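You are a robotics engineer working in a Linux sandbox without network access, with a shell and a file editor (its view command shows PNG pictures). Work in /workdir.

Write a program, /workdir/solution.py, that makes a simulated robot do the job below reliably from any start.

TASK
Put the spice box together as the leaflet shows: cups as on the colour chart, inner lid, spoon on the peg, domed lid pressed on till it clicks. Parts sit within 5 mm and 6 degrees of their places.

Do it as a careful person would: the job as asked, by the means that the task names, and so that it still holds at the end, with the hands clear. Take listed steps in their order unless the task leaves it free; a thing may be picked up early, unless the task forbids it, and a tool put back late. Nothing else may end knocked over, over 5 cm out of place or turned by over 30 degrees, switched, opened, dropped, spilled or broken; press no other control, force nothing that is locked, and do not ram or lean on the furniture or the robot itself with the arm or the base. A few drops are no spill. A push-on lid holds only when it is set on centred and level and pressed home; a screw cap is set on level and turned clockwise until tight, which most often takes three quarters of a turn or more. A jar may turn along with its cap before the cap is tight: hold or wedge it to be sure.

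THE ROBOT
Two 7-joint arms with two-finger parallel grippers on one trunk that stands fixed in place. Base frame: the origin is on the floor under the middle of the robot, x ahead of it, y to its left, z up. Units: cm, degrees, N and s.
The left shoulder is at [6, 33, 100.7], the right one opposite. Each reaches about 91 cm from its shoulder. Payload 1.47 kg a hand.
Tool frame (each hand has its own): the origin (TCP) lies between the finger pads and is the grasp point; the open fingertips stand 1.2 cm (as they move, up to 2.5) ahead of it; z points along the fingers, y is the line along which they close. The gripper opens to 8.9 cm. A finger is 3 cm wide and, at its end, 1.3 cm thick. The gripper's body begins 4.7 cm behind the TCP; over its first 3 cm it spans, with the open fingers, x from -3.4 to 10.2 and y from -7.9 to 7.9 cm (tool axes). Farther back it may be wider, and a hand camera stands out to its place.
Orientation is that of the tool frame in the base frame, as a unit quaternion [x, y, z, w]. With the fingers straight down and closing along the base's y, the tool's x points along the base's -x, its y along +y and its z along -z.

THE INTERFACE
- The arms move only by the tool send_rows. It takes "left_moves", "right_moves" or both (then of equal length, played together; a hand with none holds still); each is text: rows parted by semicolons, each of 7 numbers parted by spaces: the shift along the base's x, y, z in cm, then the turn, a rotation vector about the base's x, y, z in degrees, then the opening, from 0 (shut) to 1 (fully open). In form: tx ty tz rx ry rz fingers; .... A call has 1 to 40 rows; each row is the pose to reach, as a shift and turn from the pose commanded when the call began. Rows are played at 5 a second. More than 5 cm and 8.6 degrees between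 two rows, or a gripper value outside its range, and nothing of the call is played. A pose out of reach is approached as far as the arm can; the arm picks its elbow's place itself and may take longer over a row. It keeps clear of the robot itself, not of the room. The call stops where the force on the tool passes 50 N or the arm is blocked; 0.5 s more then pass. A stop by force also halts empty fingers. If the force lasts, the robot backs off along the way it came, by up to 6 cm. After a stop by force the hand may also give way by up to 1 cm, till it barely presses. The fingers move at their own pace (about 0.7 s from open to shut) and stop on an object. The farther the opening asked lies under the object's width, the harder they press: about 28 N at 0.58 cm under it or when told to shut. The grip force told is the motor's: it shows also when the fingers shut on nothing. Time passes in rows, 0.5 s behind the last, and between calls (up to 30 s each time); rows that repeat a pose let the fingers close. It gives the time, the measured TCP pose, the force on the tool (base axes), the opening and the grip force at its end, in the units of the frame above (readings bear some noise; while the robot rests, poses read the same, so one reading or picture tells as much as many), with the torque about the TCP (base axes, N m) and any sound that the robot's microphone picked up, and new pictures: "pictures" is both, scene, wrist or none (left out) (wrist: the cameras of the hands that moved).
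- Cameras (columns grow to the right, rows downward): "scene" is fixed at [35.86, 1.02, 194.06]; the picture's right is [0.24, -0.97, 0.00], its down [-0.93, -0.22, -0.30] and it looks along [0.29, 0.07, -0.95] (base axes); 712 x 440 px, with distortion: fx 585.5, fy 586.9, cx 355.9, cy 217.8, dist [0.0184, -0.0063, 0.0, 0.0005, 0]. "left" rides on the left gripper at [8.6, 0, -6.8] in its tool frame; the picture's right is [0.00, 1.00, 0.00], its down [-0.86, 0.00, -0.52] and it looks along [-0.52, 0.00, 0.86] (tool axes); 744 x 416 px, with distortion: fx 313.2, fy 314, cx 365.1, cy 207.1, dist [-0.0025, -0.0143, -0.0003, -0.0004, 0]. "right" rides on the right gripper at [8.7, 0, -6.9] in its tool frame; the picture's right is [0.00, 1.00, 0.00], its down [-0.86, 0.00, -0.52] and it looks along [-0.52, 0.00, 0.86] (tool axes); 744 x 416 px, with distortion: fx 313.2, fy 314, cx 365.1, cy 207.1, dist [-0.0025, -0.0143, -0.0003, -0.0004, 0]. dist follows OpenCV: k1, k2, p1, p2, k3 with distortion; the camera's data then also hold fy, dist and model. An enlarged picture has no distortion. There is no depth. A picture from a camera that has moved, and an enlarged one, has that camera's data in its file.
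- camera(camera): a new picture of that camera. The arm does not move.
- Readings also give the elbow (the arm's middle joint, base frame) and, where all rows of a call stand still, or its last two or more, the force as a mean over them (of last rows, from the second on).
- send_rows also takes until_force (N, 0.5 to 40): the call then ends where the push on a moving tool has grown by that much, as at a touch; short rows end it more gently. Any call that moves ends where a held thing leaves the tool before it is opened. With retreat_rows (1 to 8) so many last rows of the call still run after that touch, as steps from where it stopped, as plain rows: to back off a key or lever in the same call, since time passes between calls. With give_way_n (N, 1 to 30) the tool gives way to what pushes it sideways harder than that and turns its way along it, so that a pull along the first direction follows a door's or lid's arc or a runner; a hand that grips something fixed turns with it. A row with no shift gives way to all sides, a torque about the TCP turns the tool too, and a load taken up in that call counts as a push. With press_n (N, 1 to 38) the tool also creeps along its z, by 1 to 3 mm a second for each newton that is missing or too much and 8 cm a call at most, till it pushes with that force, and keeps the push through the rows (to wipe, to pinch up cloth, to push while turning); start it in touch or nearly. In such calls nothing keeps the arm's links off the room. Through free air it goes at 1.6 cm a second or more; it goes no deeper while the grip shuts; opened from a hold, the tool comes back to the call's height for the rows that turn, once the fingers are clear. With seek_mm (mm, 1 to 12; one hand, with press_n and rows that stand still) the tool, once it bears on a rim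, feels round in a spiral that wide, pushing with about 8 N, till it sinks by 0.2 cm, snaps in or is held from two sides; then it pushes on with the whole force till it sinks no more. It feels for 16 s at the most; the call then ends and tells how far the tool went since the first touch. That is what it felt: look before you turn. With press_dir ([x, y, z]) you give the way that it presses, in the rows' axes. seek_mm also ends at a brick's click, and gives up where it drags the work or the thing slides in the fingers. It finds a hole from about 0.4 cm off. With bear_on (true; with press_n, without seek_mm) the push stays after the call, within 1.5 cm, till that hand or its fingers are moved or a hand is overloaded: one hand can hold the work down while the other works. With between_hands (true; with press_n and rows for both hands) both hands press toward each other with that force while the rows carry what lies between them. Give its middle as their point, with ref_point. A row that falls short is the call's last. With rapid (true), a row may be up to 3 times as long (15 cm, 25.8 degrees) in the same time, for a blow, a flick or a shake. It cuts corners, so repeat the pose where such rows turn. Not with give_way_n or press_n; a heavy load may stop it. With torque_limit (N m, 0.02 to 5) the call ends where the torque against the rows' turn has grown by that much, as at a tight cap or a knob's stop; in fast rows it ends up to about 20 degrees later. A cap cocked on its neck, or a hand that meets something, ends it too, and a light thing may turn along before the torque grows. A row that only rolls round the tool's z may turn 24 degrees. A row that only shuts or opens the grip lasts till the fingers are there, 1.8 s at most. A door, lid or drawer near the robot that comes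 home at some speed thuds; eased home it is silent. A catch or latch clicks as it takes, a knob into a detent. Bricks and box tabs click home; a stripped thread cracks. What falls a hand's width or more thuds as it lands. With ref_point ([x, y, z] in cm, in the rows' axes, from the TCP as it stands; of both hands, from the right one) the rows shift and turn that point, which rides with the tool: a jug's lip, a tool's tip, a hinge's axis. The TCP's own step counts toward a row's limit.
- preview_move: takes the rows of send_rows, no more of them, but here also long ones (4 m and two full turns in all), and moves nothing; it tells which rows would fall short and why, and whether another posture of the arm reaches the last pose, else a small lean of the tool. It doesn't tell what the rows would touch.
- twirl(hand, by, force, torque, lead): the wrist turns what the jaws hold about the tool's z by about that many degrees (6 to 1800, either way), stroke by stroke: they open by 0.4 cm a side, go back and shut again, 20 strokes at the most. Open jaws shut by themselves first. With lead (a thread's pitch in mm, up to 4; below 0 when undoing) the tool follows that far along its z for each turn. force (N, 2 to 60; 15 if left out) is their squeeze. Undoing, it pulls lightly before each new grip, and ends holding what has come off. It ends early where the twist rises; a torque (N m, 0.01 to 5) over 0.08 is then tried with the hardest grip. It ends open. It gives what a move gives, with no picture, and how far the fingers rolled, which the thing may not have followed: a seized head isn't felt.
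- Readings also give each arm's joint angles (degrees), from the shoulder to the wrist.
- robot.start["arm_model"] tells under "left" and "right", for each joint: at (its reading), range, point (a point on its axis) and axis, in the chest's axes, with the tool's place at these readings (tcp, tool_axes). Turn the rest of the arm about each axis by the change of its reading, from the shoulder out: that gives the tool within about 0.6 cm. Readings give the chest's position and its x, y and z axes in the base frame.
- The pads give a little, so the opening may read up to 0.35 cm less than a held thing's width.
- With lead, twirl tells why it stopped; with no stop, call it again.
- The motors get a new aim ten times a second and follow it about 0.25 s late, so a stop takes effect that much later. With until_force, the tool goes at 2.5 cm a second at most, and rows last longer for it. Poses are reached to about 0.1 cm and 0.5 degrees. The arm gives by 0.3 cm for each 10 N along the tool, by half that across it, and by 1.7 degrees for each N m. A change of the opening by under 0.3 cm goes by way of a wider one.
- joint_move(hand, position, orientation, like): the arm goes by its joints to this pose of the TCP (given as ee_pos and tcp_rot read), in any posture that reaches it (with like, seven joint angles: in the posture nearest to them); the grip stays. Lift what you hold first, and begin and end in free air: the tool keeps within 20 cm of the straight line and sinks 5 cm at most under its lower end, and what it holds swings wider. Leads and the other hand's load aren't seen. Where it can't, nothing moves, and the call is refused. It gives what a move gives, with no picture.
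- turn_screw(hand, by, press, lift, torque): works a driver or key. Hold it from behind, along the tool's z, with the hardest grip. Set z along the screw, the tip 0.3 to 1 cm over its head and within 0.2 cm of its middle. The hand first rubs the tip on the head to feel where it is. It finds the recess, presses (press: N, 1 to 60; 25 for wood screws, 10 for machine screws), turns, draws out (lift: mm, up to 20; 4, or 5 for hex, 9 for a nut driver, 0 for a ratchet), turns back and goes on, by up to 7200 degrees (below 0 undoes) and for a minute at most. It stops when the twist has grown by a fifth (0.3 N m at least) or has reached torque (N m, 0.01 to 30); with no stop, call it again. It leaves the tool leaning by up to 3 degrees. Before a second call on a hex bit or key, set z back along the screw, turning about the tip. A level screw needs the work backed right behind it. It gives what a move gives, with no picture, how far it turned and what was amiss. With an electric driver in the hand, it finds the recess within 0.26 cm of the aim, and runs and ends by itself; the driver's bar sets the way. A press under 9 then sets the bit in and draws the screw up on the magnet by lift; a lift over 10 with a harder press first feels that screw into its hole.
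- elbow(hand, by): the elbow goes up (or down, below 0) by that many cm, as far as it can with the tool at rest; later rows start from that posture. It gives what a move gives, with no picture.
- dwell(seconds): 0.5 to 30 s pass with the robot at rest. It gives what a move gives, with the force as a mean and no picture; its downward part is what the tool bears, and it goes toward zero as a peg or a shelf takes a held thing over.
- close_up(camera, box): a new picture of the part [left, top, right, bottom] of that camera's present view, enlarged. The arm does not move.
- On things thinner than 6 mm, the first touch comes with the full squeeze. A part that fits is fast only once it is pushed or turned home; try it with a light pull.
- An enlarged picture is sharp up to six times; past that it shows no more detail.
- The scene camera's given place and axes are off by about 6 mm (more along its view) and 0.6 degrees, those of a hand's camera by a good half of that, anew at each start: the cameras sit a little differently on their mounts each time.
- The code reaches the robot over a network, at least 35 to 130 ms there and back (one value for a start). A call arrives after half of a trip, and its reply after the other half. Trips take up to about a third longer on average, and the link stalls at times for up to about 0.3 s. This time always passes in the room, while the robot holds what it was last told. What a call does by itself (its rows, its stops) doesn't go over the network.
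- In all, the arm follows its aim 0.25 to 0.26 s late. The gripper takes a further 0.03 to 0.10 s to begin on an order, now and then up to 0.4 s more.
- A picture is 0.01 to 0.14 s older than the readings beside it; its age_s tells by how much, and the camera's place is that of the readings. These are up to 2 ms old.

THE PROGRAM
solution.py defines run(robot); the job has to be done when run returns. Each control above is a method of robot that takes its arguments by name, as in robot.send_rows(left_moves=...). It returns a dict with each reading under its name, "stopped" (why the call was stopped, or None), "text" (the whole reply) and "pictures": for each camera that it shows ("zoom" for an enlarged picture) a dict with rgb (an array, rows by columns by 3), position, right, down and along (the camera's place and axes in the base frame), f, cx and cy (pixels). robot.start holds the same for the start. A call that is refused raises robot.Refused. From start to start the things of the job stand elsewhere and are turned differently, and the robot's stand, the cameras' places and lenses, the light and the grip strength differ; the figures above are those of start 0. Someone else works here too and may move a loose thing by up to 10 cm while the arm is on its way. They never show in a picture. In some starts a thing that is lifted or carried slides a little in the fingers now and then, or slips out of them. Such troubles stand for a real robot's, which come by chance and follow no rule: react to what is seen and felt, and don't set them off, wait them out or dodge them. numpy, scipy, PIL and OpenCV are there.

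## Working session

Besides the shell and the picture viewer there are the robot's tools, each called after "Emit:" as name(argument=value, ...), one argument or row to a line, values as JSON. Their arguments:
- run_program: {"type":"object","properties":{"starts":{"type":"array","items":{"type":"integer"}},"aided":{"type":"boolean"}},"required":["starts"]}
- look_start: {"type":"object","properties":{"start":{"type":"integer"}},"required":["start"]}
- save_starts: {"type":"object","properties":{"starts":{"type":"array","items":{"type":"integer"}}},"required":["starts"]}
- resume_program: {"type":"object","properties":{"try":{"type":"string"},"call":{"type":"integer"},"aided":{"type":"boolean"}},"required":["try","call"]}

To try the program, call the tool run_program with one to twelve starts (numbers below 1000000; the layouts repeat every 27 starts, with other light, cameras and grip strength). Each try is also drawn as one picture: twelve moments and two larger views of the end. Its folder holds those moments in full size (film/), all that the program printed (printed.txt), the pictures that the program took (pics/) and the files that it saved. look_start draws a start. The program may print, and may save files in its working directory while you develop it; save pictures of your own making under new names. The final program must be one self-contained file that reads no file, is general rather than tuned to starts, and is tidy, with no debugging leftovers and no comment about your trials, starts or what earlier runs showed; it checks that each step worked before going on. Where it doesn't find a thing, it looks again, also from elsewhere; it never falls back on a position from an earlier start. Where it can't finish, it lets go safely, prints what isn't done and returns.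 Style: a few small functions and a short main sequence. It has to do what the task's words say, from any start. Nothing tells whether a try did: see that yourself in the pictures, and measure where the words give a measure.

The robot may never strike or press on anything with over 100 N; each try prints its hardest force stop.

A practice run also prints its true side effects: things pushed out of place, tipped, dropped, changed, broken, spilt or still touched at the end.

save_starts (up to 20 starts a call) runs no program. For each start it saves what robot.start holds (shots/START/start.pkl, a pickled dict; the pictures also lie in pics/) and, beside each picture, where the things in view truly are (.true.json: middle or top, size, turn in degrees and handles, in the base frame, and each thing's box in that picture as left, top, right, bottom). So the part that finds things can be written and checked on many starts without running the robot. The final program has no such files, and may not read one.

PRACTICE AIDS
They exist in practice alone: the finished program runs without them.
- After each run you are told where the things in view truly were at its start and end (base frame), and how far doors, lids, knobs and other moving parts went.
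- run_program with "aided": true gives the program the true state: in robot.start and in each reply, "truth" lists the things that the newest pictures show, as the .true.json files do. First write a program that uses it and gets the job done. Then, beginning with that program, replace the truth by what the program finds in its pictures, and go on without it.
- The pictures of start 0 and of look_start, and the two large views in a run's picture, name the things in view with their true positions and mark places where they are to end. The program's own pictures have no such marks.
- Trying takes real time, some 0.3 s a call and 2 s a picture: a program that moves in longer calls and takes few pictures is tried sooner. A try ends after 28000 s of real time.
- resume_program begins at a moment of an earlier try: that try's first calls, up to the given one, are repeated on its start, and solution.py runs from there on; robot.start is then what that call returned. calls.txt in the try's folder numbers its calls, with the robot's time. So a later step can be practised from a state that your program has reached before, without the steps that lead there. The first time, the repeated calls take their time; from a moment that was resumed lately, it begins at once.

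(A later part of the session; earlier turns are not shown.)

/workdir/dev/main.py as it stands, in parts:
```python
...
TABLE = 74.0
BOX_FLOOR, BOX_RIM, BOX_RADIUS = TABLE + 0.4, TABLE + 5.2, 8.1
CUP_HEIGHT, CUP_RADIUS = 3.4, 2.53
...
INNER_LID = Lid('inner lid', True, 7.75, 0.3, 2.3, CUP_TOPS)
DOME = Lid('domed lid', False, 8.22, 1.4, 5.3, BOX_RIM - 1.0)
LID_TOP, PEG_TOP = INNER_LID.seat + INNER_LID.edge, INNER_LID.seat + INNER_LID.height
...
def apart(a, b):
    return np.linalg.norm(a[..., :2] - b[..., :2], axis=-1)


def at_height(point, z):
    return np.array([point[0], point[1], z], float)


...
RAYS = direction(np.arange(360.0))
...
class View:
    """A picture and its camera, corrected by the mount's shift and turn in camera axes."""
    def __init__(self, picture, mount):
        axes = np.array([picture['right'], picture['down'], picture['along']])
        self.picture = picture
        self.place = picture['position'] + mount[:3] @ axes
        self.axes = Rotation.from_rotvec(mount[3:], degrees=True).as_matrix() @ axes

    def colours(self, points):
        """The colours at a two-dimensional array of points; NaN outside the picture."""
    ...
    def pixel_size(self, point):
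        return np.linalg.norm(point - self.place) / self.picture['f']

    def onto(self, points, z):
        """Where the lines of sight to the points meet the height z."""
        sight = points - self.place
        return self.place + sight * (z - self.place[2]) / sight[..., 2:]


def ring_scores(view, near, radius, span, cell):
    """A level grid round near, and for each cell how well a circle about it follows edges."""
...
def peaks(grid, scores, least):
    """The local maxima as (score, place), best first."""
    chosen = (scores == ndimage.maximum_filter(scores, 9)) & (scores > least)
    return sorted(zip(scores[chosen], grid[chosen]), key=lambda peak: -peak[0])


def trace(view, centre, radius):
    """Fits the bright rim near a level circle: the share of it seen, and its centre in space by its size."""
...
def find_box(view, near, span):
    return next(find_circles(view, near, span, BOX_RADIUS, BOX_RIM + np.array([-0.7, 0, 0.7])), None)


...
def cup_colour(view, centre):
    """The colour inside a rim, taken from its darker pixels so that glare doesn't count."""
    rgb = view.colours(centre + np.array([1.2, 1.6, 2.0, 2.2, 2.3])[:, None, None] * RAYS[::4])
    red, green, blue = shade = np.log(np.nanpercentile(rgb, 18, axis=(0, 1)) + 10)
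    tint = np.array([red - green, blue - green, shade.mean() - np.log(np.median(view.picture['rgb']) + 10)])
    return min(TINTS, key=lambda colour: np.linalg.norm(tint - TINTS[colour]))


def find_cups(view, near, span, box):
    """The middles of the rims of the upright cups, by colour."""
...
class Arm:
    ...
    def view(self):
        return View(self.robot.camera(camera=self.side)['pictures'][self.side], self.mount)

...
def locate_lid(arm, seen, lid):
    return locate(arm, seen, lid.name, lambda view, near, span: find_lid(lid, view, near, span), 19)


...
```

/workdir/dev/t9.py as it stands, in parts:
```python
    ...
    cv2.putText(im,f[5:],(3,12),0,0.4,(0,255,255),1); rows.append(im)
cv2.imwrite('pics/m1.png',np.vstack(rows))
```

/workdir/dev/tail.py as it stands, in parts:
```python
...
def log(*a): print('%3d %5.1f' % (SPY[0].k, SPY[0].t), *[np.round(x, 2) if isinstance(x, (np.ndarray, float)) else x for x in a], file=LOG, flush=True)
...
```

```bash
cd /workdir; cat > dev/t12.py <<'E'
import sys,glob,pickle; sys.path.insert(0,'dev')
from main import *
np.set_printoptions(precision=2,suppress=True,linewidth=200)
load=lambda f: pickle.load(open(f,'rb'))
def trace2(view, centre, radius):
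    offsets = np.arange(-0.6, 0.61, 0.015)
    design = np.c_[RAYS[1::3, :2], np.ones(120)]
    blur = max(0.9 * view.pixel_size(centre), 0.05) / 0.015
    size = radius
    for window in (0.3, 0.2, 0.12, 0.1):
        rgb = view.colours(centre + (size + offsets)[:, None, None] * RAYS)
        shade = np.log(rgb.reshape(len(offsets), 120, -1).mean(-1) + 40)
        ridge = np.nan_to_num(-ndimage.gaussian_filter1d(shade, blur, 0, 1) * blur)
        ridge[abs(offsets) > window] = 0
        line, weights = offsets[ridge.argmax(0)], np.tanh(ridge.max(0) / 0.03)
        fit = optimize.least_squares(lambda x: (design @ x - line) * weights, np.zeros(3), loss='cauchy', f_scale=0.03).x
        centre, size = centre + [fit[0], fit[1], 0], size + fit[2]
    share = np.mean(weights * (abs(design @ fit - line) < 0.06))
    return share, centre, size
R={}
for run in sorted(glob.glob('runs/02[01]_*')):
  done=set()
  for f in sorted(glob.glob(run+'/p*locate_lid.pkl')):
    p=load(f); v=View(p,p['mount']); T={t['name'].split()[0]:t for t in p['reading']['truth']}
    lid,k=(DOME,'domed') if 'dome' in f else (INNER_LID,'brass')
    if k not in T or v.place[2]>102: continue
    seated=T[k]['centre'][2]>78
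    if (k,seated) in done: continue
    c=at_height(T[k]['centre'],(lid.seat if seated else TABLE)+lid.edge)
    if apart(v.place,c)>8: continue
    done.add((k,seated))
    sc,g=peaks(*ring_scores(v,c,lid.radius,21,0.15),0.3)[0]
    sh,q,s=trace2(v,g,lid.radius); sh1,q1=trace(v,g,lid.radius)
    R.setdefault((k,seated),[]).append([sc,sh,s,*(q-c)[:2],sh1,*(v.onto(q1,c[2])-c)[:2]])
for k in R:
    a=np.array(R[k]); print(k,len(a)); print(' mean',a.mean(0),'\n sd',a.std(0),'\n min',a.min(0),'\n max',a.max(0))
E
python3 dev/t12.py; grep -E -A3 'picked' runs/021_start209/log.txt | grep -B1 -E 'slipped' | cut -c1-100;  sed -n '/^ 5[5-9]/,/^ 8[5-9]/p' runs/021_start205/log.txt | cut -c1-150 | head -20; ls runs/021_start205/p0[567]*
```

```text
('brass', False) 14
 mean [ 0.83  0.98  7.82 -0.04  0.01  0.94 -0.04  0.01] 
 sd [0.01 0.01 0.01 0.05 0.07 0.04 0.05 0.07] 
 min [ 0.81  0.96  7.8  -0.14 -0.14  0.87 -0.13 -0.14] 
 max [0.84 1.   7.83 0.06 0.16 0.98 0.06 0.16]
('brass', True) 13
 mean [ 0.87  0.79  7.79 -0.05  0.01  0.65 -0.05  0.02] 
 sd [0.01 0.08 0.03 0.1  0.07 0.12 0.12 0.05] 
 min [ 0.85  0.63  7.73 -0.22 -0.12  0.46 -0.24 -0.09] 
 max [0.89 0.91 7.83 0.09 0.11 0.8  0.11 0.1 ]
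('domed', False) 9
 mean [ 0.84  1.    8.3   0.07 -0.01  1.    0.07 -0.01] 
 sd [0.01 0.   0.01 0.05 0.06 0.   0.05 0.06] 
 min [ 0.82  1.    8.28 -0.02 -0.13  1.   -0.02 -0.13] 
 max [0.87 1.   8.33 0.17 0.1  1.   0.17 0.1 ]
('domed', True) 9
 mean [ 0.79  1.    8.28  0.01 -0.02  0.99  0.01 -0.02] 
 sd [0.03 0.   0.01 0.06 0.06 0.   0.06 0.06] 
 min [ 0.75  0.99  8.27 -0.08 -0.08  0.99 -0.08 -0.08] 
 max [0.82 1.   8.3  0.11 0.1  1.   0.11 0.1 ]
109 172.2 picked [ 0.03 -0.03  0.01  0.39 -0.12] w 1.05 f 27.3
110 174.2 TROUBLE carry the part slipped out
--
193 308.0 picked [-0.02 -0.   -0.01  0.01  0.07] w 0.83 f 28.4
194 309.9 TROUBLE carry the part slipped out
 56  87.9 located box [70.96  3.56 79.2 ] err [-0.14 -0.04]
 57  87.9 in box green [-0.1 -0.1]
 72 118.0 TROUBLE locate the white cup is not to be seen
 75 122.5 located box [70.95  3.57 79.2 ] err [-0.15 -0.03]
 76 122.5 in box green [-0.09 -0.11]
 80 129.6 located white cup [55.85 29.99 77.4 ] err [-0.15 -0.11]
 80 129.6 plan [55.63 27.82 78.18 -3.45  3.  ] [ 72.82   6.22  78.58 -20.1    3.  ]
 83 135.5   touch 3 [ 0.07 -0.03  1.42] F [0.2, 0.4, -0.8] [0.06, 0.01, 0.02]
 83 135.5 TROUBLE pick something is in the way of the fingers
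 88 141.9 located box [70.96  3.56 79.2 ] err [-0.14 -0.04]
runs/021_start205/p056_set_cups.locate_box.pkl
runs/021_start205/p057_set_cups.pkl
runs/021_start205/p059_set_cups.pkl
runs/021_start205/p061_set_cups.pkl
runs/021_start205/p063_set_cups.pkl
runs/021_start205/p065_set_cups.pkl
runs/021_start205/p067_set_cups.pkl
runs/021_start205/p069_set_cups.pkl
runs/021_start205/p072_set_cups.pkl
runs/021_start205/p075_set_cups.locate_box.pkl
runs/021_start205/p076_set_cups.pkl
runs/021_start205/p078_set_cups.pkl
```

```bash
cd /workdir; cat > dev/pv.py <<'E'
import sys,pickle,cv2,numpy as np
# usage: pv.py cols scale files.pkl... [@name for a crop round that thing]
cols,sc=int(sys.argv[1]),float(sys.argv[2]); fs=[a for a in sys.argv[3:] if a[0]!='@']; crop=[a[1:] for a in sys.argv[3:] if a[0]=='@']; cells=[]
for f in fs:
    p=pickle.load(open(f,'rb')); im=p['rgb'][:,:,::-1].copy()
    if crop:
        name,half=crop[0].split(':'); half=int(half)
        t=[t for t in p['reading']['truth'] if t['name'].startswith(name)]
        if t:
            d=np.array(t[0]['centre'])-p['position']; z=d@p['along']; c=(p['cx']+p['f']*(d@p['right'])/z, p['cy']+p['f']*(d@p['down'])/z)
        else: c=(372,208)
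        im=cv2.getRectSubPix(im,(2*half,2*half),c)
    im=cv2.resize(im,None,fx=sc,fy=sc,interpolation=cv2.INTER_AREA if sc<1 else cv2.INTER_CUBIC)
    cv2.putText(im,f.split('start')[-1][:24],(3,12),0,0.4,(0,255,255),1); cells.append(im)
while len(cells)%cols: cells.append(cells[0]*0)
cv2.imwrite('pics/m1.png',np.vstack([np.hstack(cells[i:i+cols]) for i in range(0,len(cells),cols)]))
E
python3 dev/pv.py 3 1.7 runs/021_start207/p208* runs/021_start215/p226* runs/021_start211/p194* @brass:130; cp pics/m1.png pics/m2.png; python3 dev/pv.py 3 0.55 runs/021_start205/p0{59,61,63,65,78,80}*; python3 - <<'E'
import cv2,numpy as np
a=cv2.imread('/workdir/pics/m2.png'); b=cv2.imread('/workdir/pics/m1.png'); b=cv2.copyMakeBorder(b,0,0,0,a.shape[1]-b.shape[1],0); cv2.imwrite('/workdir/pics/m1.png',np.vstack([a,b]))
E
```

```text
(no output)
```

View /workdir/pics/m1.png

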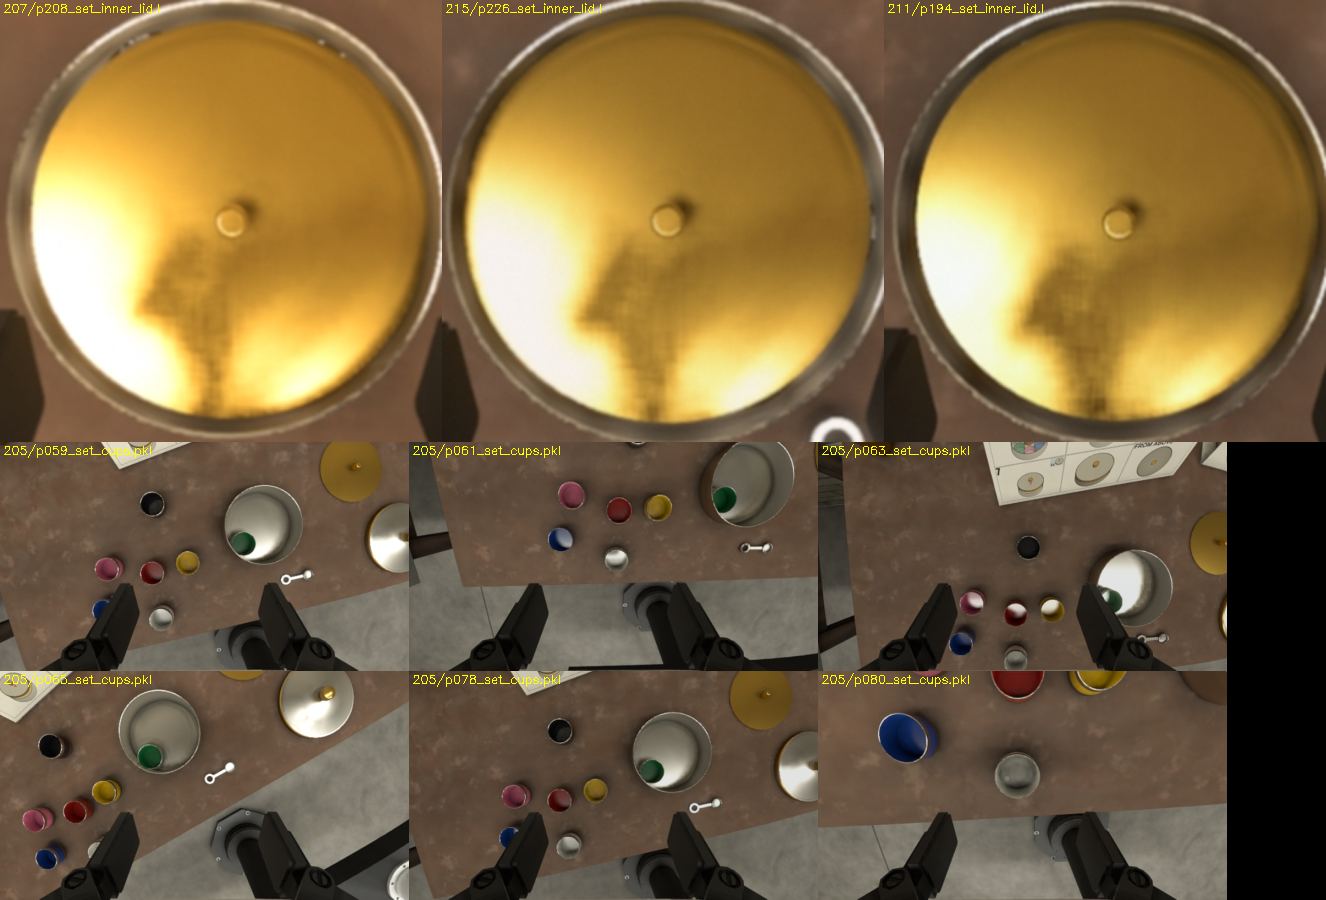

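```bash
cd /workdir; cat > dev/t13.py <<'E'
import sys,glob,pickle; sys.path.insert(0,'dev')
from main import *
np.set_printoptions(precision=2,suppress=True,linewidth=200)
load=lambda f: pickle.load(open(f,'rb'))
for f in sorted(glob.glob('runs/021_start205/p0[5678]*_set_cups.pkl')):
    p=load(f); v=View(p,p['mount']); T={t['name'].split()[0]:t for t in p['reading']['truth']}
    if 'white' not in T: continue
    c=at_height(T['white']['centre'],77.6)
    P=peaks(*ring_scores(v,c,CUP_RADIUS,4,0.15),0.1)
    if not P: continue
    sc,g=P[0]; sh,q=trace(v,g,CUP_RADIUS); print(f[18:22],'%.2f %.2f'%(sc,sh),g-c,q-c,cup_colour(v,v.onto(q,77.4)))
R=[]
for run in sorted(glob.glob('runs/02[01]_*')):
  for f in sorted(glob.glob(run+'/p*_set_[is]*locate_lid.pkl'))[:4]:
    p=load(f); v=View(p,p['mount']); T={t['name'].split()[0]:t for t in p['reading']['truth']}
    if 'brass' not in T or T['brass']['centre'][2]<78 or v.place[2]>102: continue
    c=at_height(T['brass']['centre'],PEG_TOP)
    (sc,g),*rest=peaks(*ring_scores(v,c,0.58,2.5,0.04),0.05)
    sh,q=trace(v,g,0.55); b=v.onto(find_box(v,c,3),BOX_RIM)-at_height(T['round']['centre'],BOX_RIM)
    R.append([sc,rest[0][0] if rest else 0,*(g-c-b)[:2],sh,*(v.onto(q,PEG_TOP)-c-b)[:2],q[2]-PEG_TOP])
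a=np.array(R); print(len(a),' mean',a.mean(0),'\n sd',a.std(0),'\n min',a.min(0),'\n max',a.max(0))
E
python3 dev/t13.py
```

```text
p059 0.70 0.62 [ 0.5 -0.7  0. ] [ 1.06 -1.09  2.37] white
p061 0.70 0.52 [ 0.35 -0.1   0.  ] [ 0.67 -0.    1.67] white
p063 0.61 0.48 [ 1.25 -0.1   0.  ] [ 0.54 -0.07 -1.01] white
p065 0.24 0.43 [ 0.05 -0.1   0.  ] [-0.21 -0.11 -0.11] black
p069 0.29 0.41 [0.8  0.95 0.  ] [-0.55 -0.54 -3.4 ] white
p078 0.68 0.63 [ 0.5 -0.7  0. ] [ 1.09 -1.14  2.45] white
p080 0.76 0.97 [ 0.05 -0.1   0.  ] [-0.18 -0.11 -0.29] white
22  mean [ 0.67  0.17  0.01  0.03  0.98 -0.04 -0.   -5.89] 
 sd [0.05 0.08 0.07 0.05 0.02 0.05 0.04 0.27] 
 min [ 0.59  0.1  -0.12 -0.05  0.91 -0.15 -0.07 -6.73] 
 max [ 0.75  0.41  0.14  0.11  1.    0.03  0.08 -5.57]
```

```bash
cd /workdir; python3 - <<'E'
import sys,glob,pickle; sys.path.insert(0,'dev')
from main import *
np.set_printoptions(precision=2,suppress=True,linewidth=200)
s=pickle.load(open('shots/0/start.pkl','rb'))
m=s['arm_model']['left']; print([j['range'] for j in (m['joints'] if 'joints' in m else m.values()) if isinstance(j,dict)])
for f in sorted(glob.glob('runs/021_start212/p1[01]*_set_cups.pkl')):
    p=pickle.load(open(f,'rb')); v=View(p,p['mount']); c=np.array([79,28.9,77.4])
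    print(f[18:22],v.place,find_cups(v,c,3,np.array([72,4.4,79.2])))
E
python3 dev/pv.py 6 2.4 $(ls runs/021_start212/p1[01]*_set_cups.pkl | head -6) @red:45; cp pics/m1.png pics/m2.png; ls keep011 | head; ls runs/011_start24 | head -30
```

```text
[]
p103 [72.67  4.27 99.89] {'white': array([79.15, 28.93, 77.4 ])}
p105 [68.7  30.41 95.76] {}
p107 [ 70.37  17.71 113.75] {}
p109 [ 67.1   32.02 112.65] {}
p111 [ 81.03  28.12 113.84] {}
p113 [ 61.72  -0.01 113.68] {}
p115 [ 78.93  -2.29 113.75] {}
p117 [ 70.31  48.8  113.84] {}
01_hover_green.pkl
01_hover_green.png
01z_hover_green.pkl
01z_hover_green.png
02_held_green.pkl
02_held_green.png
02z_held_green.pkl
02z_held_green.png
03_heldbox_round.pkl
03_heldbox_round.png
calls.txt
film
film.png
pics
printed.txt
sl.png
solution.py
```

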